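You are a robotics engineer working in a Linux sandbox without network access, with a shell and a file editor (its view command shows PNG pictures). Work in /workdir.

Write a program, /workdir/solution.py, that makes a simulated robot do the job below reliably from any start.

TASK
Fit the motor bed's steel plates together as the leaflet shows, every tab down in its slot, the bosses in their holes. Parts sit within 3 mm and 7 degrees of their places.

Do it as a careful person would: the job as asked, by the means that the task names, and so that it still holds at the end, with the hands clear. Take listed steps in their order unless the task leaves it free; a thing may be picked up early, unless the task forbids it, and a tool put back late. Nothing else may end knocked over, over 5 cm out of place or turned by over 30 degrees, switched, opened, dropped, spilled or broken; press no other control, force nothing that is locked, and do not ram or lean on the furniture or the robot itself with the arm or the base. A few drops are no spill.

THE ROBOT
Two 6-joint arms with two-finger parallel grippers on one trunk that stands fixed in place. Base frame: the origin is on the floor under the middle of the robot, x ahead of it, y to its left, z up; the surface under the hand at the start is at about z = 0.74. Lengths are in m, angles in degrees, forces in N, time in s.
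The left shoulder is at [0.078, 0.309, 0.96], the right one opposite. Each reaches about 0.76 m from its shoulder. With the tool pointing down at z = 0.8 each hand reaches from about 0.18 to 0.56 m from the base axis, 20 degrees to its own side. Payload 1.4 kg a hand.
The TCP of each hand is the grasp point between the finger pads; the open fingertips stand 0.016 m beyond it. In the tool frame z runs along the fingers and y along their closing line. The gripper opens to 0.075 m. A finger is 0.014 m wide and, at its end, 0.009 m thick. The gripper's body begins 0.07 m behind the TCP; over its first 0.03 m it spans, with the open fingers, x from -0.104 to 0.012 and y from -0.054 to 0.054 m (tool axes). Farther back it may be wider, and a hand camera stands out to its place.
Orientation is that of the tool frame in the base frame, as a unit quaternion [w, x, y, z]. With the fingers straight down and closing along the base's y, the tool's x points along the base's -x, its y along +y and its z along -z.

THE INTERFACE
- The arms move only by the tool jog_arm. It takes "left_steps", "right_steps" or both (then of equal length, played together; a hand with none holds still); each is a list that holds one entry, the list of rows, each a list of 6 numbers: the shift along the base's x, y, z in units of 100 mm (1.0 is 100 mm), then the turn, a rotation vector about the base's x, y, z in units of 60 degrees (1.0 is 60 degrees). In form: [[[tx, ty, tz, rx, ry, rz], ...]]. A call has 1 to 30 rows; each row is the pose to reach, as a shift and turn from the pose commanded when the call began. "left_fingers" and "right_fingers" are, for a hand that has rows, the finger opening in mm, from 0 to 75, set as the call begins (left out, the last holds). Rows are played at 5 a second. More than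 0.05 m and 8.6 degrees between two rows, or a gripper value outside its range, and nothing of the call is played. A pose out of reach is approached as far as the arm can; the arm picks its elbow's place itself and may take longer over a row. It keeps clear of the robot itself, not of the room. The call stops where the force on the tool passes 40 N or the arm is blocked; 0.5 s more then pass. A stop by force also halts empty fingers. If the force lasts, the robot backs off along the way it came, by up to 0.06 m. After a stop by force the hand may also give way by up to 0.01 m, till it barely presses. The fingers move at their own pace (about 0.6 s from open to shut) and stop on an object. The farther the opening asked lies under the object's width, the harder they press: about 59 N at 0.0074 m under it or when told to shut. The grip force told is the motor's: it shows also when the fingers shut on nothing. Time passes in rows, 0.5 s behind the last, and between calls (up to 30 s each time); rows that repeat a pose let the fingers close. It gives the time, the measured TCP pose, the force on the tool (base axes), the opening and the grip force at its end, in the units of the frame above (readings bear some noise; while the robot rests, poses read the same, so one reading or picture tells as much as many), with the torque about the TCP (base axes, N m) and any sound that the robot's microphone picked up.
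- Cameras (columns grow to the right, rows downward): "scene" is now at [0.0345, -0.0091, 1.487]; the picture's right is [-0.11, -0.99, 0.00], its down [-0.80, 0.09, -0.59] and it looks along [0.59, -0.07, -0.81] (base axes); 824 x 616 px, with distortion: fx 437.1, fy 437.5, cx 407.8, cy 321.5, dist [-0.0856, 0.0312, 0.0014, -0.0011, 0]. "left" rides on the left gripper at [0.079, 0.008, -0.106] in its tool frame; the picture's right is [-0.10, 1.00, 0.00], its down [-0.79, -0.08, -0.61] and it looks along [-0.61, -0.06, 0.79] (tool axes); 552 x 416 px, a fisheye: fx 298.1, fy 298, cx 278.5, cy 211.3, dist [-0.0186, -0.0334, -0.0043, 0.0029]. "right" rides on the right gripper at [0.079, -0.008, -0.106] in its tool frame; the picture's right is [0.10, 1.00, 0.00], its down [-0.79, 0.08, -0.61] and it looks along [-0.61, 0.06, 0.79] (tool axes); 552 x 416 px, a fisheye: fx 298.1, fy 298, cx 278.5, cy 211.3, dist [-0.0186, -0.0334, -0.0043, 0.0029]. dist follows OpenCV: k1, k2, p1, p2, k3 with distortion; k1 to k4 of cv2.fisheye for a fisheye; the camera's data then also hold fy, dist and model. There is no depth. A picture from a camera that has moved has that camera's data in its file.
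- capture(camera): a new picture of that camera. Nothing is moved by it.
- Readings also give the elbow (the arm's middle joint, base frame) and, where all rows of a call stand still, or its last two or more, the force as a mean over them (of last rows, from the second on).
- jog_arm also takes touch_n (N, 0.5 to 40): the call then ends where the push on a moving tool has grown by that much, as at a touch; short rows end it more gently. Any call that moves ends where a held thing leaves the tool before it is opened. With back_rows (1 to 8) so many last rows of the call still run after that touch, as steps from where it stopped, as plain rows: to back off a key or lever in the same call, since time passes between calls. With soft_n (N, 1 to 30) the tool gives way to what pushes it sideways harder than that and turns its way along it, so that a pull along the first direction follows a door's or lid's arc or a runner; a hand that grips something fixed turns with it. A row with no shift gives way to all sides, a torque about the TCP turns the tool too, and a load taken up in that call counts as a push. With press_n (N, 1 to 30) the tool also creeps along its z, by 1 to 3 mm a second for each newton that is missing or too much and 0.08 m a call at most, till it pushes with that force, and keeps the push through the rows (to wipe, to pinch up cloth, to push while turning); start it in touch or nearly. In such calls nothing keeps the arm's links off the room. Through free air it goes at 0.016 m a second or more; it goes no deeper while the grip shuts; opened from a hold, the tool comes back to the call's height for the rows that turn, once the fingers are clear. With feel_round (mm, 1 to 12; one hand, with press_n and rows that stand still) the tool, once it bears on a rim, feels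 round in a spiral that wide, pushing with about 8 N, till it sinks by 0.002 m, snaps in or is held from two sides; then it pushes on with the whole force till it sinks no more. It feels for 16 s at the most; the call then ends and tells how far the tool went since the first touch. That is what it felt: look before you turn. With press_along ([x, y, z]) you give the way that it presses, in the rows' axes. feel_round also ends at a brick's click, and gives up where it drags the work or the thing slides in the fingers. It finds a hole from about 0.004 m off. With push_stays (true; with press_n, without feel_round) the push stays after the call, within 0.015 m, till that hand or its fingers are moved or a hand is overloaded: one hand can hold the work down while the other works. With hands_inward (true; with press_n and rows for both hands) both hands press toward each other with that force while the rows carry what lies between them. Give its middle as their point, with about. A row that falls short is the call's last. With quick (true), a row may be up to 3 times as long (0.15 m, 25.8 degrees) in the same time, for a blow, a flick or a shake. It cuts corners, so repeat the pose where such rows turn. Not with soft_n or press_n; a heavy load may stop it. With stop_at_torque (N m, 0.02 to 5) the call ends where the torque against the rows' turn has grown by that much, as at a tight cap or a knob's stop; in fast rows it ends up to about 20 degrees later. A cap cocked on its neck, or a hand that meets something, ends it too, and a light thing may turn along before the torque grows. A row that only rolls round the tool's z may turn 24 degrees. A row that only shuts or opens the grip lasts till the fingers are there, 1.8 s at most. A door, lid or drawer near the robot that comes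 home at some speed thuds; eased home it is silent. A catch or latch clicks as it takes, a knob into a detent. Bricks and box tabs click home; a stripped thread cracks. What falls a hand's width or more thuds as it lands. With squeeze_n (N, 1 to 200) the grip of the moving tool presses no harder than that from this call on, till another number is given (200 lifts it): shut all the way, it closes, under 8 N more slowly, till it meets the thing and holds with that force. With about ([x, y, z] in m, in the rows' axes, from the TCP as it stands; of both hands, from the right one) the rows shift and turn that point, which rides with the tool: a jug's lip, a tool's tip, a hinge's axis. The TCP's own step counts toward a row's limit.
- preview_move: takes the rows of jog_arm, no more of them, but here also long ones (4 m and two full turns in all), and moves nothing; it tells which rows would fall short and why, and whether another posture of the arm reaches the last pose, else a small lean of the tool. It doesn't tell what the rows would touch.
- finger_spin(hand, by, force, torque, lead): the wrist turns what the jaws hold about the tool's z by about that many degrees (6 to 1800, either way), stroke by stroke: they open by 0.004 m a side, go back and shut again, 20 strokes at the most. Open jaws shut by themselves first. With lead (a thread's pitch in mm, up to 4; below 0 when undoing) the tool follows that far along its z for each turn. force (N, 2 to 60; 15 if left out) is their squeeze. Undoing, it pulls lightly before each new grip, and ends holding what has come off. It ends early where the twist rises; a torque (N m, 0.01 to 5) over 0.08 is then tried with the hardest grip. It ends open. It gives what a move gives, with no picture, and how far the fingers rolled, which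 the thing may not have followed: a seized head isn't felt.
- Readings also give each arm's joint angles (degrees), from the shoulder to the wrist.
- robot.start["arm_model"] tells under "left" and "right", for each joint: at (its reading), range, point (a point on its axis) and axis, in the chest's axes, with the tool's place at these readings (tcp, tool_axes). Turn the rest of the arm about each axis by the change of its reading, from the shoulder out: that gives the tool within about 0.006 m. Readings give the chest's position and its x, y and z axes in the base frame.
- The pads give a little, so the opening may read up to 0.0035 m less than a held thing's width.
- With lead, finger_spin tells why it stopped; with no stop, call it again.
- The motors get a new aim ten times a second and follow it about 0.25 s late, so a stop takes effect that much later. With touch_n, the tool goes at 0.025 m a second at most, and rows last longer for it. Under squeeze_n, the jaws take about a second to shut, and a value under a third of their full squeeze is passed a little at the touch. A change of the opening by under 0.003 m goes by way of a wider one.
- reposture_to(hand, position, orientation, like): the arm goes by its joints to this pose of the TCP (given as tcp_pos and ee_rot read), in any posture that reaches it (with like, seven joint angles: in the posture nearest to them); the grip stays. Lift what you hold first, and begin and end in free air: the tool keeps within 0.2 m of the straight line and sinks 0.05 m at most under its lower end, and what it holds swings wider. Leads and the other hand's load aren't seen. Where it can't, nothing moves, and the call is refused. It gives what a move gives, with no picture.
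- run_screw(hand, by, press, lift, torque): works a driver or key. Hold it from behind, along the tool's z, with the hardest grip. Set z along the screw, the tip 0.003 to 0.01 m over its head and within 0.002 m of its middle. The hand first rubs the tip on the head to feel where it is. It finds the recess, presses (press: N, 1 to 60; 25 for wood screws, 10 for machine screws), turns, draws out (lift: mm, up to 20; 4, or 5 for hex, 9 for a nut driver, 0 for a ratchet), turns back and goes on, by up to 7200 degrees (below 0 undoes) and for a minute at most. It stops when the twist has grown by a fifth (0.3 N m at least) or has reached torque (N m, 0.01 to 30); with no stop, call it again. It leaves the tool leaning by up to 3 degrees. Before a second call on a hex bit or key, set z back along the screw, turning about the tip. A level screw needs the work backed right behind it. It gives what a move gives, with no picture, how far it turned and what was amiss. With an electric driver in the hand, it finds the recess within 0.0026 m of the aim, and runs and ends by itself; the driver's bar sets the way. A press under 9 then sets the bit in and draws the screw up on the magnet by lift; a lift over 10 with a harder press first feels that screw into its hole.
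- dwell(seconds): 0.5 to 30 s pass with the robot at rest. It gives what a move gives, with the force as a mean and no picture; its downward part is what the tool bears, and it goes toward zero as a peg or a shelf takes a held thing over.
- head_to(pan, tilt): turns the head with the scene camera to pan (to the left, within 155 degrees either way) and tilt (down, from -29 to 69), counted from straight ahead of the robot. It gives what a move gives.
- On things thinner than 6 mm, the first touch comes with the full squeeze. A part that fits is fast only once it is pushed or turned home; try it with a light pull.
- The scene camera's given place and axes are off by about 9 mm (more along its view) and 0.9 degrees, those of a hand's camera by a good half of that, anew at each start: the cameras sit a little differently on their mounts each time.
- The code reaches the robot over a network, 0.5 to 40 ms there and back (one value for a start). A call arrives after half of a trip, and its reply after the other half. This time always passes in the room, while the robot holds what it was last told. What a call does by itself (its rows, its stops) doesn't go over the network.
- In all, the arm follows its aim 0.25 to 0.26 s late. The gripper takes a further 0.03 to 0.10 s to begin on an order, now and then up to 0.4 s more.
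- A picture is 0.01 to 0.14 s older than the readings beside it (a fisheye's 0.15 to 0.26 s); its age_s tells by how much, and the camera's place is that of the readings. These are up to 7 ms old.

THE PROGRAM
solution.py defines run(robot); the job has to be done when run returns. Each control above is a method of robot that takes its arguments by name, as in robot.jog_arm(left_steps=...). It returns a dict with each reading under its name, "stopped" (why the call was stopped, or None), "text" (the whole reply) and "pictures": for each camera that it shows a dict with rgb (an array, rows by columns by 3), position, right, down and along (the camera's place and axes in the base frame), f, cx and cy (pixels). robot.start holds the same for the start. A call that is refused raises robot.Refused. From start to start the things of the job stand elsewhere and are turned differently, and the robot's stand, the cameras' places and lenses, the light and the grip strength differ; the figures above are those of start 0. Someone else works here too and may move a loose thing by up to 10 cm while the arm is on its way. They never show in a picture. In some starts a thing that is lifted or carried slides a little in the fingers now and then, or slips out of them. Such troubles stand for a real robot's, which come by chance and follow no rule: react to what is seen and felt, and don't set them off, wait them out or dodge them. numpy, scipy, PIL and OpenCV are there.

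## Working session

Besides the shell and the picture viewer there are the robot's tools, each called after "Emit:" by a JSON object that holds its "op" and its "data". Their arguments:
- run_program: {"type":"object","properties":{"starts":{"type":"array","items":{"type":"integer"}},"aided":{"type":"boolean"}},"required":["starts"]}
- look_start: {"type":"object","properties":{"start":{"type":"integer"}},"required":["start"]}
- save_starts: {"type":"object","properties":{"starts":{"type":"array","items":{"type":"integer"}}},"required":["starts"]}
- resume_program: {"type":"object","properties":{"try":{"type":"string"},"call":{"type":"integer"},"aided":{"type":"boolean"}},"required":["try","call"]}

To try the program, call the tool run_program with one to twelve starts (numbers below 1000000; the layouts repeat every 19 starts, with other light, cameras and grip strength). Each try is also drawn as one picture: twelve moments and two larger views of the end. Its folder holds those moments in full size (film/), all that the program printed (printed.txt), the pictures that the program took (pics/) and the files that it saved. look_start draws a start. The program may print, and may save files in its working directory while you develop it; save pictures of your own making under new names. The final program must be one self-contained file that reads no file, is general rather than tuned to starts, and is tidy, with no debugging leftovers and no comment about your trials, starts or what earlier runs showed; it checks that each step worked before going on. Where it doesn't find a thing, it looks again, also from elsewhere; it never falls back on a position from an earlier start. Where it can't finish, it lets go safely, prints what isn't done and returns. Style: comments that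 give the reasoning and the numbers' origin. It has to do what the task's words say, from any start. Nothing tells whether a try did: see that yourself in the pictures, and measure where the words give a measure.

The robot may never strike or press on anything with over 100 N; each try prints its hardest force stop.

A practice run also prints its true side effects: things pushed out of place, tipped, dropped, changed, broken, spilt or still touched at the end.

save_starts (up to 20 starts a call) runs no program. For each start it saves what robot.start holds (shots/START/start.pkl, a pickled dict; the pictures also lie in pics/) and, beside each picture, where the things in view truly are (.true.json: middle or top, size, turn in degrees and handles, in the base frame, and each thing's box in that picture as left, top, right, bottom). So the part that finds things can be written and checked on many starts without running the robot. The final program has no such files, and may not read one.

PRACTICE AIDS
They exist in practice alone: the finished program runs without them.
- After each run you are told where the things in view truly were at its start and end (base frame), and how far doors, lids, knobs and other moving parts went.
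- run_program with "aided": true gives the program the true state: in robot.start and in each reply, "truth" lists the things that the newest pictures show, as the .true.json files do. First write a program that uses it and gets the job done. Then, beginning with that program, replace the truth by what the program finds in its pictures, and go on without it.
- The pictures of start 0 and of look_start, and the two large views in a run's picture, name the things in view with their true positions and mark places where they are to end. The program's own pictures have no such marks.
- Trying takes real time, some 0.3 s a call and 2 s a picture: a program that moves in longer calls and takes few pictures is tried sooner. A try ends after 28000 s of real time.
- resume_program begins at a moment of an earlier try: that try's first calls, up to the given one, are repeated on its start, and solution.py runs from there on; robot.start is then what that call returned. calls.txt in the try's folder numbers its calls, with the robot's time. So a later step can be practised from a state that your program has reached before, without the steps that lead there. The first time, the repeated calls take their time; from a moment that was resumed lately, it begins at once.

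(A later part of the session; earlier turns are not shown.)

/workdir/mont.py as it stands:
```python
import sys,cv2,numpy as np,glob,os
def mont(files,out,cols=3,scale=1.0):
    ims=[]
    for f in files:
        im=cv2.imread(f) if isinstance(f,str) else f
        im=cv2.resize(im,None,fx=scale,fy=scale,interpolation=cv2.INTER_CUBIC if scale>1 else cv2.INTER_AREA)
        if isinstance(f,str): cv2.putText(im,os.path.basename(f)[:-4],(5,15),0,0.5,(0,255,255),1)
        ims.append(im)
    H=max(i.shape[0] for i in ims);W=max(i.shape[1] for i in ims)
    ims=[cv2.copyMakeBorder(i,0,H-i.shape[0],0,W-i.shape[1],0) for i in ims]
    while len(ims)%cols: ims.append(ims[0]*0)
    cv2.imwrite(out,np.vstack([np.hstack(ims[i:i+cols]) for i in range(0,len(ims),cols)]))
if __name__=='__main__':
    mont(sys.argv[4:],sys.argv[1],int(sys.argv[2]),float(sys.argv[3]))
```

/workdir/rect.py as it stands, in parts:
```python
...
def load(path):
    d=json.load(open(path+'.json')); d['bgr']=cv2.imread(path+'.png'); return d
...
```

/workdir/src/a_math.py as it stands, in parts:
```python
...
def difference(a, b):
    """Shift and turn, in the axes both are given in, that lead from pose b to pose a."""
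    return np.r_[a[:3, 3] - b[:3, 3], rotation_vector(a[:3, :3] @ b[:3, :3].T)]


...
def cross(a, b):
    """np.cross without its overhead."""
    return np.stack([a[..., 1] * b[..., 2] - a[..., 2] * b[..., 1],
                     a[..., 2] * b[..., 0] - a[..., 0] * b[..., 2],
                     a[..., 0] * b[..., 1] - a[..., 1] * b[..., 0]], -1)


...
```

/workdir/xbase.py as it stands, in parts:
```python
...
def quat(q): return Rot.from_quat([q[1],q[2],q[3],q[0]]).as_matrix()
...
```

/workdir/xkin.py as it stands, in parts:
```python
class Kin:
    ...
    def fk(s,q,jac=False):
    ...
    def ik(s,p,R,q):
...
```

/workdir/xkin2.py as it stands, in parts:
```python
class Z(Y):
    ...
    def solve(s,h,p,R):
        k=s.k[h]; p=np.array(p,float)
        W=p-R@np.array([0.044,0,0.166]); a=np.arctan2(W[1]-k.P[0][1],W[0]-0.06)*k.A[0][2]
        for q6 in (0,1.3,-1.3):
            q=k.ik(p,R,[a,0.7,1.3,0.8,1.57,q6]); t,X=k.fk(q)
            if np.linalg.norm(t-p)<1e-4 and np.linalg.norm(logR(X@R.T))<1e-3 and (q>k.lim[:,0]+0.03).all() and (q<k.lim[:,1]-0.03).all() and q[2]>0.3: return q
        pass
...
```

```bash
cd /workdir; cat > t5.py <<'EOF'
exec(open('dev.py').read())
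from scipy.spatial.transform import Rotation as Rot
exec(open('xbase.py').read());exec(open('xkin.py').read())
res=pickle.load(open('v/calib.pkl','rb'))
def feats(k,q,qc,told,load,kinds):
    t,X,J=k.fk(q,True); c=told[:3,3]
    ax=J[3:].T; Jc=np.vstack([(J[:3].T+np.cross(ax,c-t)).T,J[3:]])
    cols=[];sd=[];names=[]
    def add(v,s,n): cols.append(v);sd.append(s);names.append(n)
    for i in range(3):
        add(np.r_[np.eye(3)[i],0,0,0],0.002,'b%d'%i)
        add(np.r_[np.cross(np.eye(3)[i],c-k.P[0]),np.eye(3)[i]],0.003,'br%d'%i)
        add(np.r_[X[:,i],0,0,0],0.004,'c%d'%i); add(np.r_[0,0,0,X[:,i]],0.008,'cr%d'%i)
    for j in range(6): add(Jc[:,j],0.04,'q%d'%j)
    W=t-X@np.array([0.044,0,0.166])
    # gravity torque of a mass at the wrist, one at the hand
    pts=[np.cross(J[:3,j],ax[j]) for j in range(6)]
    def tau(p): return np.array([(J[:3,j]+np.cross(ax[j],p-t))@[0,0,-9.81] for j in range(6)])
    tw=tau(W);tw[4:]=0; th=tau(t-X@np.array([0.035,0,0.08])); tl=tau(t+X@[0,0,0.01])*load
    if 'g' in kinds:
        for j in range(1,6): add(Jc[:,j]*(th[j]+tl[j]),0.01,'g%d'%j)
    if 'l' in kinds:
        for j in range(1,6): add(Jc[:,j]*(tl[j]),0.01,'l%d'%j)
    if 's' in kinds:
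        for j in range(3,6): add(Jc[:,j]*np.tanh((th[j]+tl[j])/0.05),0.01,'s%d'%j)
    if 'f' in kinds:
        for j in range(6): add(Jc[:,j]*np.tanh((qc[j]-q[j])/0.003),0.005,'f%d'%j)
    if 'k' in kinds:
        for j in range(6): add(Jc[:,j]*(q[j]-[0.6,0.7,1.2,0.8,1.57,0][j]),0.02,'k%d'%j)
    return np.array(cols).T,np.array(sd),names
for s,(rows,am) in res.items():
  for h in('right','left'):
    k=Kin(am[h],np.array([0,0,.96]))
    for kinds in sys.argv[1:]:
        A=[];b=[];tags=[]
        for tag,hh,r,told,true,sup,cnt,cov,qc in rows:
            if hh!=h: continue
            q=k.ik(np.array(r[h+'_tcp_pos']),quat(r[h+'_ee_rot']),np.radians(r[h+'_joint angles'])[Kin.J])
            F,sd,names=feats(k,q,qc,told,0.4*(tag=='load'),kinds); A.append(F); b.append(difference(true,told));tags.append(tag)
        A=np.array(A);b=np.array(b); w=np.r_[[1/0.0005]*3,[1/0.002]*3]
        M=(A*w[None,:,None]).reshape(-1,A.shape[2]);y=(b*w).ravel()
        p=np.linalg.solve(M.T@M+np.diag(sd**-2.),M.T@y); e=b-A@p
        sc=np.r_[[1000]*3,[1/DEG]*3]
        print(s,h,kinds,'raw',np.sqrt((b**2).mean(0))*sc,'res',e.std(0)*sc)
        if kinds==sys.argv[-1]: print('    ',' '.join('%s=%.2f'%(n,v*(1000 if n[:-1] in('b','c') else 1/DEG)) for n,v in zip(names,p)))
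EOF
python3 t5.py - g gs gf gsfkl
```

```text
0 right - raw [2.97 3.7  5.68 0.75 1.51 2.37] res [0.64 1.03 0.49 0.11 0.13 0.15]
0 right g raw [2.97 3.7  5.68 0.75 1.51 2.37] res [0.66 0.98 0.47 0.07 0.11 0.15]
0 right gs raw [2.97 3.7  5.68 0.75 1.51 2.37] res [0.65 0.98 0.47 0.08 0.1  0.14]
0 right gf raw [2.97 3.7  5.68 0.75 1.51 2.37] res [0.38 0.48 0.43 0.06 0.1  0.07]
0 right gsfkl raw [2.97 3.7  5.68 0.75 1.51 2.37] res [0.42 0.41 0.43 0.06 0.09 0.06]
     b0=0.51 br0=-0.31 c0=0.35 cr0=-0.50 b1=-2.43 br1=-0.30 c1=-1.91 cr1=-0.19 b2=0.18 br2=-0.00 c2=2.37 cr2=0.15 q0=-0.35 q1=-0.31 q2=0.69 q3=-0.12 q4=-1.05 q5=2.14 g1=0.14 g2=-0.06 g3=0.25 g4=-0.17 g5=0.01 l1=-0.14 l2=0.09 l3=-0.15 l4=0.04 l5=0.01 s3=0.07 s4=0.03 s5=0.19 f0=-0.20 f1=-0.03 f2=-0.04 f3=-0.04 f4=-0.08 f5=-0.06 k0=-0.13 k1=-0.39 k2=-0.29 k3=-0.27 k4=-0.25 k5=0.01
0 left - raw [ 9.13 16.15  6.08  4.11  4.44  1.1 ] res [0.99 0.76 0.51 0.14 0.17 0.14]
0 left g raw [ 9.13 16.15  6.08  4.11  4.44  1.1 ] res [0.89 0.77 0.5  0.12 0.14 0.14]
0 left gs raw [ 9.13 16.15  6.08  4.11  4.44  1.1 ] res [0.88 0.77 0.49 0.11 0.14 0.13]
0 left gf raw [ 9.13 16.15  6.08  4.11  4.44  1.1 ] res [0.49 0.65 0.46 0.1  0.12 0.05]
0 left gsfkl raw [ 9.13 16.15  6.08  4.11  4.44  1.1 ] res [0.38 0.54 0.49 0.1  0.11 0.07]
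     b0=16.20 br0=0.29 c0=2.80 cr0=0.37 b1=4.26 br1=-0.17 c1=0.44 cr1=0.55 b2=0.20 br2=0.00 c2=-5.21 cr2=-0.03 q0=-0.45 q1=1.50 q2=-1.82 q3=5.33 q4=-0.42 q5=0.62 g1=-0.07 g2=0.22 g3=0.27 g4=-0.32 g5=-0.02 l1=0.00 l2=0.00 l3=0.00 l4=0.00 l5=0.00 s3=0.15 s4=0.02 s5=-0.38 f0=-0.17 f1=-0.03 f2=0.00 f3=-0.06 f4=-0.09 f5=-0.01 k0=-0.71 k1=0.53 k2=0.62 k3=0.47 k4=-0.23 k5=-0.09
3 right - raw [6.15 4.97 1.62 0.62 0.6  1.91] res [0.59 0.65 0.41 0.13 0.11 0.12]
3 right g raw [6.15 4.97 1.62 0.62 0.6  1.91] res [0.57 0.62 0.42 0.07 0.1  0.12]
3 right gs raw [6.15 4.97 1.62 0.62 0.6  1.91] res [0.56 0.62 0.44 0.07 0.1  0.11]
3 right gf raw [6.15 4.97 1.62 0.62 0.6  1.91] res [0.47 0.43 0.39 0.07 0.09 0.06]
3 right gsfkl raw [6.15 4.97 1.62 0.62 0.6  1.91] res [0.46 0.37 0.42 0.05 0.08 0.05]
     b0=0.03 br0=-0.42 c0=1.61 cr0=-0.40 b1=-0.37 br1=-0.49 c1=2.07 cr1=-0.05 b2=-0.50 br2=-0.00 c2=-4.69 cr2=0.02 q0=-0.12 q1=0.11 q2=0.93 q3=-0.40 q4=-0.10 q5=1.89 g1=0.01 g2=-0.04 g3=0.28 g4=-0.16 g5=0.01 l1=-0.03 l2=0.03 l3=-0.27 l4=0.03 l5=0.01 s3=0.08 s4=0.04 s5=0.17 f0=-0.15 f1=-0.08 f2=-0.03 f3=-0.02 f4=-0.06 f5=-0.05 k0=-0.06 k1=0.17 k2=-0.29 k3=-0.35 k4=-0.24 k5=0.03
3 left - raw [6.45 7.07 3.56 2.18 0.44 0.21] res [0.73 0.69 0.59 0.15 0.14 0.17]
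3 left g raw [6.45 7.07 3.56 2.18 0.44 0.21] res [0.62 0.61 0.47 0.11 0.11 0.17]
3 left gs raw [6.45 7.07 3.56 2.18 0.44 0.21] res [0.64 0.62 0.47 0.09 0.1  0.15]
3 left gf raw [6.45 7.07 3.56 2.18 0.44 0.21] res [0.35 0.32 0.37 0.09 0.08 0.08]
3 left gsfkl raw [6.45 7.07 3.56 2.18 0.44 0.21] res [0.3  0.28 0.33 0.08 0.08 0.08]
     b0=6.89 br0=0.36 c0=-1.79 cr0=-0.21 b1=1.22 br1=-0.55 c1=3.51 cr1=0.07 b2=-2.16 br2=0.00 c2=2.11 cr2=-0.10 q0=-0.03 q1=0.28 q2=-0.17 q3=1.48 q4=0.41 q5=-0.12 g1=-0.03 g2=0.15 g3=0.42 g4=-0.39 g5=0.00 l1=0.00 l2=0.00 l3=0.00 l4=0.00 l5=0.00 s3=0.12 s4=0.09 s5=0.09 f0=-0.20 f1=-0.07 f2=-0.04 f3=-0.06 f4=-0.11 f5=-0.06 k0=0.12 k1=0.50 k2=0.08 k3=0.28 k4=0.24 k5=0.02
9 right - raw [2.91 3.43 3.59 2.22 1.13 0.48] res [0.68 0.7  0.42 0.13 0.13 0.15]
9 right g raw [2.91 3.43 3.59 2.22 1.13 0.48] res [0.66 0.69 0.38 0.11 0.11 0.16]
9 right gs raw [2.91 3.43 3.59 2.22 1.13 0.48] res [0.62 0.7  0.34 0.11 0.1  0.15]
9 right gf raw [2.91 3.43 3.59 2.22 1.13 0.48] res [0.47 0.33 0.36 0.09 0.1  0.07]
9 right gsfkl raw [2.91 3.43 3.59 2.22 1.13 0.48] res [0.43 0.31 0.31 0.08 0.09 0.07]
     b0=7.07 br0=-0.37 c0=-0.04 cr0=-0.52 b1=-0.93 br1=-0.57 c1=2.45 cr1=-0.44 b2=-0.95 br2=0.00 c2=2.02 cr2=-0.05 q0=0.11 q1=0.78 q2=-0.23 q3=1.79 q4=0.82 q5=0.60 g1=-0.02 g2=0.03 g3=0.19 g4=-0.00 g5=0.01 l1=0.02 l2=-0.01 l3=0.04 l4=0.08 l5=0.00 s3=0.16 s4=0.05 s5=0.18 f0=-0.20 f1=-0.03 f2=-0.02 f3=-0.03 f4=-0.09 f5=-0.04 k0=-0.31 k1=0.52 k2=0.29 k3=0.23 k4=-0.28 k5=0.02
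9 left - raw [1.46 1.19 5.62 0.44 0.99 0.81] res [0.77 0.72 0.25 0.12 0.1  0.17]
9 left g raw [1.46 1.19 5.62 0.44 0.99 0.81] res [0.74 0.72 0.25 0.09 0.1  0.17]
9 left gs raw [1.46 1.19 5.62 0.44 0.99 0.81] res [0.7  0.71 0.26 0.08 0.1  0.16]
9 left gf raw [1.46 1.19 5.62 0.44 0.99 0.81] res [0.38 0.21 0.25 0.07 0.1  0.06]
9 left gsfkl raw [1.46 1.19 5.62 0.44 0.99 0.81] res [0.35 0.18 0.25 0.07 0.09 0.05]
     b0=-2.89 br0=0.29 c0=1.59 cr0=0.07 b1=0.43 br1=-0.47 c1=-1.19 cr1=-0.68 b2=-0.33 br2=0.00 c2=3.23 cr2=0.07 q0=-0.18 q1=-0.02 q2=0.30 q3=-0.75 q4=-0.13 q5=-0.90 g1=0.10 g2=-0.12 g3=0.14 g4=-0.21 g5=0.00 l1=0.00 l2=0.00 l3=0.00 l4=0.00 l5=0.00 s3=0.08 s4=0.09 s5=0.10 f0=-0.18 f1=-0.02 f2=-0.01 f3=-0.04 f4=-0.08 f5=-0.04 k0=-0.03 k1=-0.30 k2=-0.17 k3=0.00 k4=0.13 k5=-0.03
```

```bash
cd /workdir; ls; wc -l src/*.py; cat src/a_math.py
```

```text
a2.py
dev.py
e1.py
e2.py
e3.py
e4.py
mont.py
pics
rect.py
runs
shots
solution.py
src
start0
t1.py
t2.py
t3.py
t4.py
t5.py
v
xbase.py
xkin.py
xkin2.py
  111 src/a_math.py
  178 src/b_shapes.py
  238 src/c_vision.py
  527 total
import itertools

import cv2
import numpy as np
from scipy.ndimage import distance_transform_edt

MM = 0.001
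DEG = np.pi / 180
TABLE = 0.74                      # height of the bench top, from the task
HANDS = ("left", "right")
EX, EY, EZ = np.eye(3)


# --------------------------------------------------------------------------------------
# Poses are 4x4 matrices; a small change of pose is six numbers (shift, rotation vector).
# --------------------------------------------------------------------------------------

def rotation(vector):
    return cv2.Rodrigues(np.asarray(vector, float))[0]


def rotation_vector(matrix):
    skew = np.array([matrix[2, 1] - matrix[1, 2], matrix[0, 2] - matrix[2, 0], matrix[1, 0] - matrix[0, 1]]) / 2
    sine, cosine = np.linalg.norm(skew), (np.trace(matrix) - 1) / 2
    if cosine < -0.99:            # near a half turn the skew part says nothing
        return cv2.Rodrigues(np.ascontiguousarray(matrix))[0].ravel()
    return skew * (np.arctan2(sine, cosine) / sine if sine > 1e-12 else 1.0)


def pose(position=(0, 0, 0), axes=None):
    out = np.eye(4)
    out[:3, 3] = position
    if axes is not None:
        out[:3, :3] = axes
    return out


def shift(x=0.0, y=0.0, z=0.0):
    return pose((x, y, z))


def turn(axis, degrees):
    return pose(axes=rotation(np.asarray(axis) * degrees * DEG))


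def inverse(t):
    return pose(-t[:3, :3].T @ t[:3, 3], t[:3, :3].T)


def from_six(six):
    return pose(six[:3], rotation(six[3:]))


def to_six(t):
    return np.r_[t[:3, 3], rotation_vector(t[:3, :3])]


def difference(a, b):
    """Shift and turn, in the axes both are given in, that lead from pose b to pose a."""
    return np.r_[a[:3, 3] - b[:3, 3], rotation_vector(a[:3, :3] @ b[:3, :3].T)]


def moved(t, six):
    """The opposite of difference: pose t shifted, and turned about its own origin."""
    return pose(t[:3, 3] + six[:3], rotation(six[3:]) @ t[:3, :3])


def apply(t, points):
    return points @ t[:3, :3].T + t[:3, 3]


def unit(v):
    return v / np.maximum(np.linalg.norm(v, axis=-1, keepdims=True), 1e-12)


def cross(a, b):
    """np.cross without its overhead."""
    return np.stack([a[..., 1] * b[..., 2] - a[..., 2] * b[..., 1],
                     a[..., 2] * b[..., 0] - a[..., 0] * b[..., 2],
                     a[..., 0] * b[..., 1] - a[..., 1] * b[..., 0]], -1)


def angle_between(a, b):
    """In degrees."""
    return np.arccos(np.clip(np.dot(unit(a), unit(b)), -1, 1)) / DEG


def orthonormal(axes):
    u, _, vt = np.linalg.svd(axes)
    return u @ vt


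def from_quaternion(q):
    w, v = q[0], np.asarray(q[1:], float)
    return rotation(unit(v) * 2 * np.arctan2(np.linalg.norm(v), w))


def to_quaternion(axes):
    v = rotation_vector(axes)
    half = np.linalg.norm(v) / 2
    return [float(np.cos(half)), *(float(c) for c in unit(v) * np.sin(half))]


def heading(v):
    return np.arctan2(v[1], v[0]) / DEG


def spreads(shift_mm, turn_deg):
    """Six standard deviations from one or three of each kind; 0 means that it cannot move that way."""
    return np.r_[np.broadcast_to(shift_mm, 3) * MM, np.broadcast_to(turn_deg, 3) * DEG]
```

```bash
cd /workdir; cat src/b_shapes.py; cat src/c_vision.py; cat dev.py
```

```text
# --------------------------------------------------------------------------------------
# Shapes. Everything on the bench is made of prisms: an outline with holes, drawn out.
# --------------------------------------------------------------------------------------

class Prism:
    """Outline and holes in mm, drawn out from low to high along z or (for plates on edge) along y."""
    CELL = 0.5 * MM
    RIM = 0.03                    # distances to the outline are tabled this far around it

    def __init__(self, outline, low, high, holes=(), along="z"):
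        self.axes = np.eye(3) if along == "z" else np.array([EX, EZ, -EY])
        self.low, self.high = low * MM, high * MM
        self.loops = [self._wound(outline, 1)] + [self._wound(hole, -1) for hole in holes]
        self.box = np.array([[*self.loops[0].min(0), self.low], [*self.loops[0].max(0), self.high]])
        self.corner = self.box[0, :2] - self.RIM
        size = np.ceil((self.box[1, :2] + self.RIM - self.corner) / self.CELL).astype(int)
        solid = np.zeros(size[::-1], np.uint8)
        cv2.fillPoly(solid, [np.round((loop - self.corner) / self.CELL * 16).astype(np.int32) for loop in self.loops],
                     1, shift=4)
        self.table = ((distance_transform_edt(solid == 0) - np.maximum(distance_transform_edt(solid) - 1, 0))
                      * self.CELL).astype(np.float32)

    @staticmethod
    def _wound(loop, sense):
        """Wound so that the material lies to the left."""
        loop = np.array(loop, float) * MM
        area = np.sum(loop[:, 0] * np.roll(loop[:, 1], -1) - loop[:, 1] * np.roll(loop[:, 0], -1))
        return loop if area * sense > 0 else loop[::-1]

    def _outline_distance(self, flat):
        cell = np.rint((flat - self.corner) / self.CELL).astype(int)
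        return self.table[np.clip(cell[..., 1], 0, self.table.shape[0] - 1),
                          np.clip(cell[..., 0], 0, self.table.shape[1] - 1)]

    def distance(self, points):
        """From the surface, negative inside; never told as more than about RIM sideways."""
        local = points @ self.axes.T
        side = self._outline_distance(local[..., :2])
        face = np.maximum(self.low - local[..., 2], local[..., 2] - self.high)
        return np.minimum(np.maximum(side, face), 0) + np.hypot(np.maximum(side, 0), np.maximum(face, 0))

    def hides(self, eye, points):
        """Which of the lines from the eye to the points pass through the prism."""
        eye, rays = self.axes @ eye, (points - eye) @ self.axes.T
        rays[np.abs(rays) < 1e-9] = 1e-9
        near, far = (self.box[0] + 0.1 * MM - eye) / rays, (self.box[1] - 0.1 * MM - eye) / rays
        enter = np.maximum(np.minimum(near, far).max(1), 0)
        leave = np.minimum(np.maximum(near, far).min(1), 1)
        hidden = enter < leave
        if hidden.any():
            along = enter[hidden, None] + (leave - enter)[hidden, None] * np.linspace(0.02, 0.98, 9)
            inside = self._outline_distance(eye[:2] + along[..., None] * rays[hidden, None, :2]) < -0.2 * MM
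            hidden[hidden] = inside.any(1)
        return hidden

    def edges(self):
        """Each edge as its two ends, the normals of its two faces, and whether it is a sharp one."""
        out = []
        for loop in self.loops:
            ahead = unit(np.roll(loop, -1, 0) - loop)
            outward = np.c_[ahead[:, 1], -ahead[:, 0], np.zeros(len(loop))]
            for i, (a, b) in enumerate(zip(loop, np.roll(loop, -1, 0))):
                out.append(([*a, self.high], [*b, self.high], EZ, outward[i], True))
                out.append(([*a, self.low], [*b, self.low], -EZ, outward[i], True))
                out.append(([*a, self.low], [*a, self.high], outward[i - 1], outward[i],
                            outward[i - 1] @ outward[i] < np.cos(50 * DEG)))
        return [(*(np.array(v) @ self.axes for v in edge[:4]), edge[4]) for edge in out]


class Shape:
    """Prisms, with points strewn along their edges for the cameras to look for."""

    def __init__(self, name, prisms, spacing=1.0 * MM):
        self.name, self.prisms, self.spacing = name, prisms, spacing
        rows = []
        for number, (a, b, first, second, sharp) in enumerate(e for prism in prisms for e in prism.edges()):
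            length = np.linalg.norm(b - a)
            count = max(1, round(length / spacing))
            for t in (np.arange(count) + 0.5) / count:
                rows.append([*(a + t * (b - a)), *((b - a) / length), *first, *second, sharp, number])
        rows = np.array(rows)
        # Where two prisms meet, an edge may lie buried in the other one.
        rows = rows[self.distance(rows[:, :3] + 0.6 * MM * (rows[:, 6:9] + rows[:, 9:12])) > 0]
        self.points, self.tangents, self.first, self.second = (rows[:, i:i + 3] for i in (0, 3, 6, 9))
        self.sharp, self.edge = rows[:, 12] > 0, rows[:, 13].astype(int)
        # Golden-ratio ranks: the points under any rank are spread evenly, so far things can be thinned out.
        order = np.lexsort((np.arange(len(rows)), np.round(self.first @ [1, 2, 3], 3) * self.sharp))
        self.rank = np.empty(len(rows))
        self.rank[order] = np.arange(len(rows)) * 0.6180339887 % 1
        self.box = np.array([self.points.min(0), self.points.max(0)])
        self.middle = self.box.mean(0)
        self.radius = np.linalg.norm(self.points - self.middle, axis=1).max()

    def distance(self, points):
        return np.min([prism.distance(points) for prism in self.prisms], 0)

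    def hides(self, eye, points):
        return np.any([prism.hides(eye, points) for prism in self.prisms], 0)


def rectangle(x, y, length, width):
    return [(x + a * length / 2, y + b * width / 2) for a, b in ((-1, -1), (1, -1), (1, 1), (-1, 1))]


def circle(x, y, diameter, corners=24):
    angles = np.arange(corners) * 2 * np.pi / corners
    return np.c_[x + diameter / 2 * np.cos(angles), y + diameter / 2 * np.sin(angles)]


def both_ways(*values):
    return [sign * value for value in values for sign in (-1, 1)]


def plate(name, half, holes=()):
    """A 5 mm plate on edge, from the half of its outline at x > 0; z = 0 is its shoulder on the sole plate."""
    outline = list(half) + [(-x, z) for x, z in half[::-1]]
    return Shape(name, [Prism(outline, -2.5, 2.5, holes, along="y")])


def tab(x, width, root, tip):
    """Outline of a tab, from smaller to larger x."""
    cut = tip - np.sign(tip - root)
    return [(x - width / 2, root), (x - width / 2, cut), (x - width / 2 + 1, tip),
            (x + width / 2 - 1, tip), (x + width / 2, cut), (x + width / 2, root)]


def notch(x, mouth, bottom):
    """Outline of a 6 mm notch with 2 mm lead-ins, from smaller to larger x."""
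    lead = mouth + 2 * np.sign(bottom - mouth)
    return [(x - 5, mouth), (x - 3, lead), (x - 3, bottom), (x + 3, bottom), (x + 3, lead), (x + 5, mouth)]


def stand(name, length, width, grooves):
    """A board with a pair of battens for each groove."""
    battens = [Prism(rectangle(0, y + side, length, 8), 8, 26) for y in grooves for side in (-8, 8)]
    return Shape(name, [Prism(rectangle(0, 0, length, width), 0, 8)] + battens, 1.5 * MM)


# All sizes in mm, measured on close pictures of the parts.
SOLE = Shape("sole plate", [Prism(
    rectangle(0, 0, 164, 290), -8, 0,
    [rectangle(x, y, 5.8, 24.8) for x in both_ways(28) for y in both_ways(50)]
    + [rectangle(x, y, 18.8, 5.8) for x in both_ways(58) for y in both_ways(75)]
    + [rectangle(0, y, 30.8, 5.8) for y in both_ways(125)]
    + [circle(x, y, 13) for x in both_ways(62) for y in both_ways(122)])])
LONG_RIB = plate("long rib", tab(50, 24, 0, -7.4) + [(100, 0), (100, 31), (87, 56)]
                 + notch(75, 56, 27.7)[::-1] + notch(25, 56, 27.7)[::-1])
MIDDLE_RIB = plate("square middle rib", notch(28, 0, 28.3) + [(62, 0), (62, 56)] + tab(46, 16, 56, 62.5)[::-1])
END_RIB = plate("sloped end rib", notch(28, 0, 28.3) + tab(58, 18, 0, -7.4) + [(78, 0), (78, 20), (62, 56)]
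                + tab(46, 16, 56, 62.5)[::-1])
EYE = plate("lifting eye", [(15, -7.4), (15, 0), (24, 0)]
            + [(24 * np.cos(a * DEG), 32 + 24 * np.sin(a * DEG)) for a in range(0, 90, 12)], [circle(0, 33, 22.6)])
RAIL = Shape("top rail", [Prism(
    rectangle(0, 0, 186, 34), -3.5, 3.5,
    [rectangle(x, 0, 6.5, 17.5) for x in both_ways(25, 75)] + [circle(x, 0, 13) for x in both_ways(50)])])
BOSS = Shape("round boss", [Prism(circle(0, 0, 22, 32), -8, 8, [circle(0, 0, 8, 16)]),
                            Prism(circle(0, 0, 12), -15, -8)], 0.8 * MM)
LONG_STAND = stand("long plate stand", 220, 150, (-55, 0, 55))
SHORT_STAND = stand("short plate stand", 170, 196, both_ways(26, 78))
REST = Shape("rail rest", [Prism(rectangle(0, y, 116, 14), 0, 14) for y in both_ways(64)]
             + [Prism(rectangle(0, 0, 14, 114), 0, 5)], 1.5 * MM)
BLOCK = Shape("boss block", [Prism(rectangle(0, 0, 40, 200), 0, 12, [circle(0, y, 14) for y in both_ways(26, 78)])])


class Thing:
    """A shape at a place."""

    def __init__(self, shape, place):
        self.shape, self.pose = shape, place

    @property
    def middle(self):
        return apply(self.pose, self.shape.middle)

    def distance(self, points):
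        return self.shape.distance(apply(inverse(self.pose), points))


# --------------------------------------------------------------------------------------
# Seeing: a shape's edges are drawn into a picture and slid onto the edges found there.
# --------------------------------------------------------------------------------------

class View:
    """A picture, its lens, and where the camera is believed to be."""

    def __init__(self, picture):
        self.rgb = np.asarray(picture["rgb"])
        self.focal = np.array([picture["f"], picture.get("fy", picture["f"])])
        self.centre = np.array([picture["cx"], picture["cy"]])
        self.dist = np.array(picture.get("dist", np.zeros(5)))
        self.fisheye = picture.get("model") == "fisheye"
        self.told = pose(picture["position"], orthonormal(np.c_[picture["right"], picture["down"], picture["along"]]))
        self.pose = self.told.copy()
        self.size = np.array(self.rgb.shape[1::-1])
        self.image = cv2.GaussianBlur(self.rgb.astype(np.float32), (0, 0), 0.6)
        self.image *= 130 / np.clip(np.median(self.image), 60, 200)   # so that contrasts compare between cameras
        self.usable = np.zeros(self.rgb.shape[:2], np.uint8)
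        self.usable[3:-3, 3:-3] = 1
        if self.fisheye:          # the lens's circle ends about 280 px from the middle
            rows, columns = np.indices(self.usable.shape)
            self.usable[np.hypot(columns - self.centre[0], rows - self.centre[1]) > 0.92 * self.focal[0]] = 0
        self.hand_mask = np.zeros_like(self.usable)
        self._contrast = {}

    @property
    def eye(self):
        return self.pose[:3, 3]

    def project(self, points):
        return self.project_local((points - self.eye) @ self.pose[:3, :3])

    def project_local(self, local):
        k = self.dist
        if self.fisheye:
            radius = np.maximum(np.hypot(local[..., 0], local[..., 1]), 1e-9)
            angle = np.arctan2(radius, local[..., 2])
            a2 = np.minimum(angle * angle, 1.5)
            flat = local[..., :2] * (angle * (1 + a2 * (k[0] + a2 * (k[1] + a2 * (k[2] + a2 * k[3])))) / radius)[..., None]
        else:
            depth = np.maximum(local[..., 2], 1e-3)
            x, y = local[..., 0] / depth, local[..., 1] / depth
            r2 = np.minimum(x * x + y * y, 3)
            scale = 1 + r2 * (k[0] + r2 * (k[1] + r2 * k[4]))
            flat = np.stack([x * scale + 2 * k[2] * x * y + k[3] * (r2 + 2 * x * x),
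                             y * scale + 2 * k[3] * x * y + k[2] * (r2 + 2 * y * y)], -1)
        return flat * self.focal + self.centre

    def rays(self, pixels):
        """Directions, in the room's axes, in which these pixels look."""
        pixels = np.asarray(pixels, float)
        flat = (pixels - self.centre) / self.focal
        for _ in range(12):
            radius = np.maximum(np.linalg.norm(flat, axis=-1, keepdims=True), 1e-9)
            local = (np.concatenate([flat / radius * np.sin(radius), np.cos(radius)], -1) if self.fisheye
                     else np.concatenate([flat, np.ones_like(radius)], -1))
            flat = flat + (pixels - self.project_local(local)) / self.focal
        return unit(local) @ self.pose[:3, :3].T

    def on_level(self, pixels, height):
        rays = self.rays(pixels)
        return self.eye + rays * ((height - self.eye[2]) / np.minimum(rays[..., 2:], -1e-3))

    def shows(self, pixels):
        at = np.clip(np.rint(pixels).astype(int), 0, self.size - 1)
        return (self.usable[at[..., 1], at[..., 0]] > 0) & (self.hand_mask[at[..., 1], at[..., 0]] == 0)

    def contrast(self, slack):
        """For eight directions, how clearly an edge runs that way within `slack` px of each pixel (0 to 1)."""
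        if not self._contrast:
            gx, gy = (cv2.Sobel(self.image, cv2.CV_32F, *d, ksize=3, scale=1 / 8) for d in ((1, 0), (0, 1)))
            xx, xy, yy = (cv2.transform(a * b, np.full((1, 3), 1 / 3)) for a, b in ((gx, gx), (gx, gy), (gy, gy)))
            self._contrast["raw"] = []
            for a in np.arange(8) * np.pi / 8:
                c, s = np.float32(np.cos(a)), np.float32(np.sin(a))
                across = c * c * xx + 2 * c * s * xy + s * s * yy
                sharp = np.maximum(across - 2 * (xx + yy - across), 0)
                self._contrast["raw"].append(sharp / (sharp + np.float32(36)))
        if slack not in self._contrast:
            # In clutter everything matches a little, so take off what is usual in the neighbourhood.
            shown = (self.usable > 0) & (self.hand_mask == 0)
            self._contrast[slack] = np.array(
                [np.where(shown, cv2.GaussianBlur(m, (0, 0), slack) - 0.7 * cv2.blur(m, (int(8 * slack) + 5,) * 2), 0)
                 for m in self._contrast["raw"]], np.float32) * (1 + slack / 2)
        return self._contrast[slack]


class Edges:
    """The edge points of some things that one view should show, about `gap` pixels apart."""

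    def __init__(self, view, things, others=(), gap=3.0):
        self.view = view
        parts = []
        for number, thing in enumerate(things):
            shape, eye = thing.shape, apply(inverse(thing.pose), view.eye)
            sight = eye - shape.points
            reach = np.linalg.norm(sight, axis=1)
            sight /= reach[:, None]
            first, second = np.sum(sight * shape.first, 1) > 0, np.sum(sight * shape.second, 1) > 0
            end_on = np.sqrt(np.maximum(1 - np.sum(sight * shape.tangents, 1) ** 2, 0))
            keep = np.where(shape.sharp, first | second, first != second) & (end_on > 0.25)
            keep &= shape.rank < shape.spacing * end_on * view.focal[0] / reach / gap
            index = np.flatnonzero(keep)
            index = index[view.shows(view.project(apply(thing.pose, shape.points[index])))]
            lifted = shape.points[index] + 0.2 * MM * (shape.first[index] + shape.second[index]) + 0.5 * MM * sight[index]
            parts.append(np.c_[apply(thing.pose, shape.points[index]), shape.tangents[index] @ thing.pose[:3, :3].T,
                               apply(thing.pose, lifted), np.full(len(index), number), index,
                               (first != second)[index], shape.edge[index] + 10000 * number])
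        rows = np.vstack(parts)
        for thing in {id(t): t for t in (*things, *others)}.values():
            rays, middle = rows[:, 6:9] - view.eye, thing.middle - view.eye
            close = np.flatnonzero(np.linalg.norm(cross(unit(rays), middle), axis=1) < thing.shape.radius)
            if len(close):
                back = inverse(thing.pose)
                rows = np.delete(rows, close[thing.shape.hides(apply(back, view.eye), apply(back, rows[close, 6:9]))], 0)
        self.points, self.tangents = rows[:, :3], rows[:, 3:6]
        self.owner, self.index, self.edge = (rows[:, i].astype(int) for i in (9, 10, 12))
        self.outline = rows[:, 11] > 0

    def __len__(self):
        return len(self.points)

    def draw(self, motion):
        """Pixels and their normals after the things have made this motion."""
        points = apply(motion, self.points)
        pixels = self.view.project(points)
        along = unit(self.view.project(points + 1e-4 * self.tangents @ motion[:3, :3].T) - pixels)
        return points, pixels, np.c_[-along[:, 1], along[:, 0]]

    def look(self, pixels, normals, reach):
        """The colour steps along each normal: where they are (px) and how clear (0 to 1)."""
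        steps = np.arange(-reach - 1.5, reach + 1.6, 0.5)
        along = np.c_[normals[:, 1], -normals[:, 0]]
        profile = 0
        for side in (-1.3, 0, 1.3):
            grid = ((pixels + side * along)[:, None] + steps[:, None] * normals[:, None]).astype(np.float32)
            profile = profile + cv2.remap(self.view.image, grid, None, cv2.INTER_LINEAR, borderMode=cv2.BORDER_REPLICATE) / 3
        slope = np.sqrt(np.mean((profile[:, 2:] - profile[:, :-2]) ** 2, 2))
        before, here, after = slope[:, :-2], slope[:, 1:-1], slope[:, 2:]
        peak = (here > before) & (here >= after)
        where = steps[2:-2] + 0.25 * (before - after) / np.minimum(before - 2 * here + after, -1e-6) * peak
        return where, peak * here ** 2 / (here ** 2 + 3.5 ** 2) * (0.5 + 0.5 * here / (slope.max(1, keepdims=True) + 1e-6))


class Fit:
    """Result of fitting: the motion that the things have to make, how well they then match, how sure it is."""

    def __init__(self, motion, six, matched, covariance, sets):
        self.motion, self.six, self.covariance, self.sets = motion, six, covariance, sets
        self.each = matched
        self.count = len(matched)
        self.support = float(matched.mean()) if len(matched) else 0.0
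        self.evidence = float(matched.sum())


def fit(views, things, frame, spread, others=(), reach=(4, 2.5, 1.5, 1.0), start=None, gap=3.0):
    """Move the things as one body onto the edges in the views.

    The motion is a shift and turn in `frame`, expected to be within `spread`. Each round looks a shorter
    way (`reach`, px) for an edge, and takes all edges in reach by their clearness and nearness.
    """
    back, free = inverse(frame), spread > 0
    six = np.zeros(6) if start is None else np.array(start, float)
    covariance, sets, matched = np.diag(spread ** 2), [], np.zeros(0)
    for number, width in enumerate(reach):
        if number in (0, 2):      # what is hidden changes as the things move
            base = frame @ from_six(six) @ back
            placed = [Thing(t.shape, base @ t.pose) for t in things]
            rest = [t for t in others if t not in things]
            sets = [s for s in (Edges(view, placed, rest, gap) for view in views) if len(s)]
            base = inverse(base)
        if not sets:
            break
        found = []
        for edges in sets:
            here = frame @ from_six(six)
            points, pixels, normals = edges.draw(here @ back @ base)
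            arms = points - here[:3, 3]
            pull = np.stack([np.sum((edges.view.project(points + 1e-5 * axis) - pixels) * normals, 1) / 1e-5
                             for axis in np.eye(3)], 1)
            found.append((np.c_[pull @ frame[:3, :3], cross(arms, pull) @ frame[:3, :3]],
                          *edges.look(pixels, normals, np.ceil(2 * width))))
        slopes, where, clear = (np.vstack(column) for column in zip(*found))
        step = np.zeros(6)
        for _ in range(4):
            miss = where - (slopes @ step)[:, None]
            weights = clear * np.exp(-0.5 * (miss / (0.6 * width)) ** 2)
            total = weights.sum(1)
            aim = (weights * where).sum(1) / (total + 1e-9)
            # Neighbouring points err alike, so each counts as if it were good to 1.2 px at best.
            trust = total / (total + 0.15) * np.minimum(clear.max(1) + 0.2, 1) / max(1.2, 0.8 * width) ** 2
            matrix = (slopes.T * trust @ slopes)[np.ix_(free, free)] + np.diag(spread[free] ** -2.0)
            step[free] = np.linalg.solve(matrix, (slopes.T @ (trust * aim))[free] - six[free] / spread[free] ** 2)
        covariance[np.ix_(free, free)] = np.linalg.inv(matrix)
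        matched = (clear * np.exp(-0.5 * ((where - (slopes @ step)[:, None]) / 0.8) ** 2)).max(1)
        six = np.r_[six[:3] + step[:3], rotation_vector(rotation(step[3:]) @ rotation(six[3:]))]
    return Fit(frame @ from_six(six) @ back, six, matched, covariance, sets)


def grid(step, *half_widths):
    """All offsets on a grid, with one column for each half width."""
    axes = [np.arange(-round(h / step), round(h / step) + 1) * step for h in half_widths]
    return np.stack(np.meshgrid(*axes, indexing="ij"), -1).reshape(-1, len(axes))


def scan(edges, motions, offsets, slack, keep=3, apart=8 * MM, most=160):
    """Try every motion with every offset; the best few as (score, motion), no two nearer than `apart`."""
    view = edges.view
    if len(edges) == 0:
        return []
    maps, some = view.contrast(slack), slice(None, None, 1 + len(edges) // most)
    local_offsets = (offsets @ view.pose[:3, :3]).astype(np.float32)
    hits = []
    for motion in motions:
        points, _, normals = (column[some] for column in edges.draw(motion))
        direction = np.rint(np.arctan2(normals[:, 1], normals[:, 0]) / (np.pi / 8)).astype(int) % 8
        local = ((points - view.eye) @ view.pose[:3, :3]).astype(np.float32)
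        at = np.clip(np.rint(view.project_local(local + local_offsets[:, None])).astype(int), 0, view.size - 1)
        score = maps[direction, at[..., 1], at[..., 0]].mean(1)
        for _ in range(keep):
            best = score.argmax()
            hits.append((float(score[best]), pose(offsets[best]) @ motion))
            score[np.linalg.norm(offsets - offsets[best], axis=1) < apart] = -1
    probe, kept = edges.points[:: 1 + len(edges) // 12], []
    for score, motion in sorted(hits, key=lambda hit: -hit[0]):
        if all(np.linalg.norm(apply(motion, probe) - apply(other, probe), axis=1).max() > apart for _, other in kept):
            kept.append((score, motion))
            if len(kept) == keep:
                break
    return kept


def about(point, change):
    """The motion that applies `change` with `point` as its origin."""
    return pose(point) @ change @ pose(-np.asarray(point))

import glob,json,pickle,os,time,sys
for f in sorted(glob.glob('/workdir/src/*.py')): exec(compile(open(f).read(),f,'exec'))
from mont import mont
np.set_printoptions(precision=2,suppress=True,linewidth=200)
def loadview(path):
    d=json.load(open(path+'.json')); d['rgb']=cv2.imread(path+'.png')[...,::-1].copy(); return View(d)
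def overlay(view,things,others=(),scale=2,crop=None,color=(0,255,0),gap=2.0,im=None):
    if im is None: im=cv2.resize(view.rgb[...,::-1],None,fx=scale,fy=scale,interpolation=cv2.INTER_CUBIC)
    if things:
      e=Edges(view,things,others,gap)
      if len(e):
        _,px,n=e.draw(np.eye(4)); w,c=e.look(px,n,2); m=(c*np.exp(-0.5*(w/0.8)**2)).max(1)
        for p,g in zip(px,m):
            cv2.circle(im,tuple(int(round(v*8)) for v in ((p+0.5)*scale-0.5)),5,color if g>0.3 else (0,0,255),-1,cv2.LINE_AA,3)
    if crop is not None: im=im[crop[1]*scale:crop[3]*scale,crop[0]*scale:crop[2]*scale]
    return im
def measure(pairs,face,sym=(1,1,1),reach=3,minn=3):
    acc={}
    for v,t,others in pairs:
        e=Edges(v,[t],others,1.0); P,px,n=e.draw(np.eye(4)); w,c=e.look(px,n,reach)
        sc=c*np.exp(-0.5*(w/reach)**2); k=sc.argmax(1); r=w[np.arange(len(k)),k]; ok=sc.max(1)>0.4
        S=t.shape
        for i in np.flatnonzero(ok):
            j=e.index[i]
            if abs(S.first[j]@face)<0.99: continue
            if S.first[j]@t.pose[:3,:3].T@(v.eye-P[i])<0: continue
            o=t.pose[:3,:3]@S.second[j]; g=(v.project(P[i]+1e-5*o)-px[i])@n[i]/1e-5
            if abs(g)<700: continue
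            mid=S.points[S.edge==S.edge[j]].mean(0)*1000; nn=S.second[j].copy()
            for a in range(3):
                if sym[a] and mid[a]<-1e-6: mid[a]*=-1; nn[a]*=-1
            mid=mid-np.array(face)*(mid@face)
            acc.setdefault((tuple(np.round(mid,1)+0),tuple(np.round(nn,1)+0)),[]).append(r[i]/g*1000)
    for k in sorted(acc):
        if len(acc[k])>=minn: print('  ',[float(x) for x in k[0]],[float(x) for x in k[1]],'%.2f'%np.median(acc[k]),len(acc[k]))
def lock(path,things,others=(),sp=(8,4)):
    v=loadview(path); best=None
    for a in (0,1):
        f=fit([v],things,v.pose,spreads(*sp),others,reach=(16,12,8,5,3,2,1.2,1.0,1.0)[a*2:])
        if best is None or f.evidence>best.evidence: best=f
    f=best; v.pose=inverse(f.motion)@v.pose; print(path[-9:],f.six[:3]*1000,f.six[3:]/DEG,round(f.support,2),f.count); return v
```

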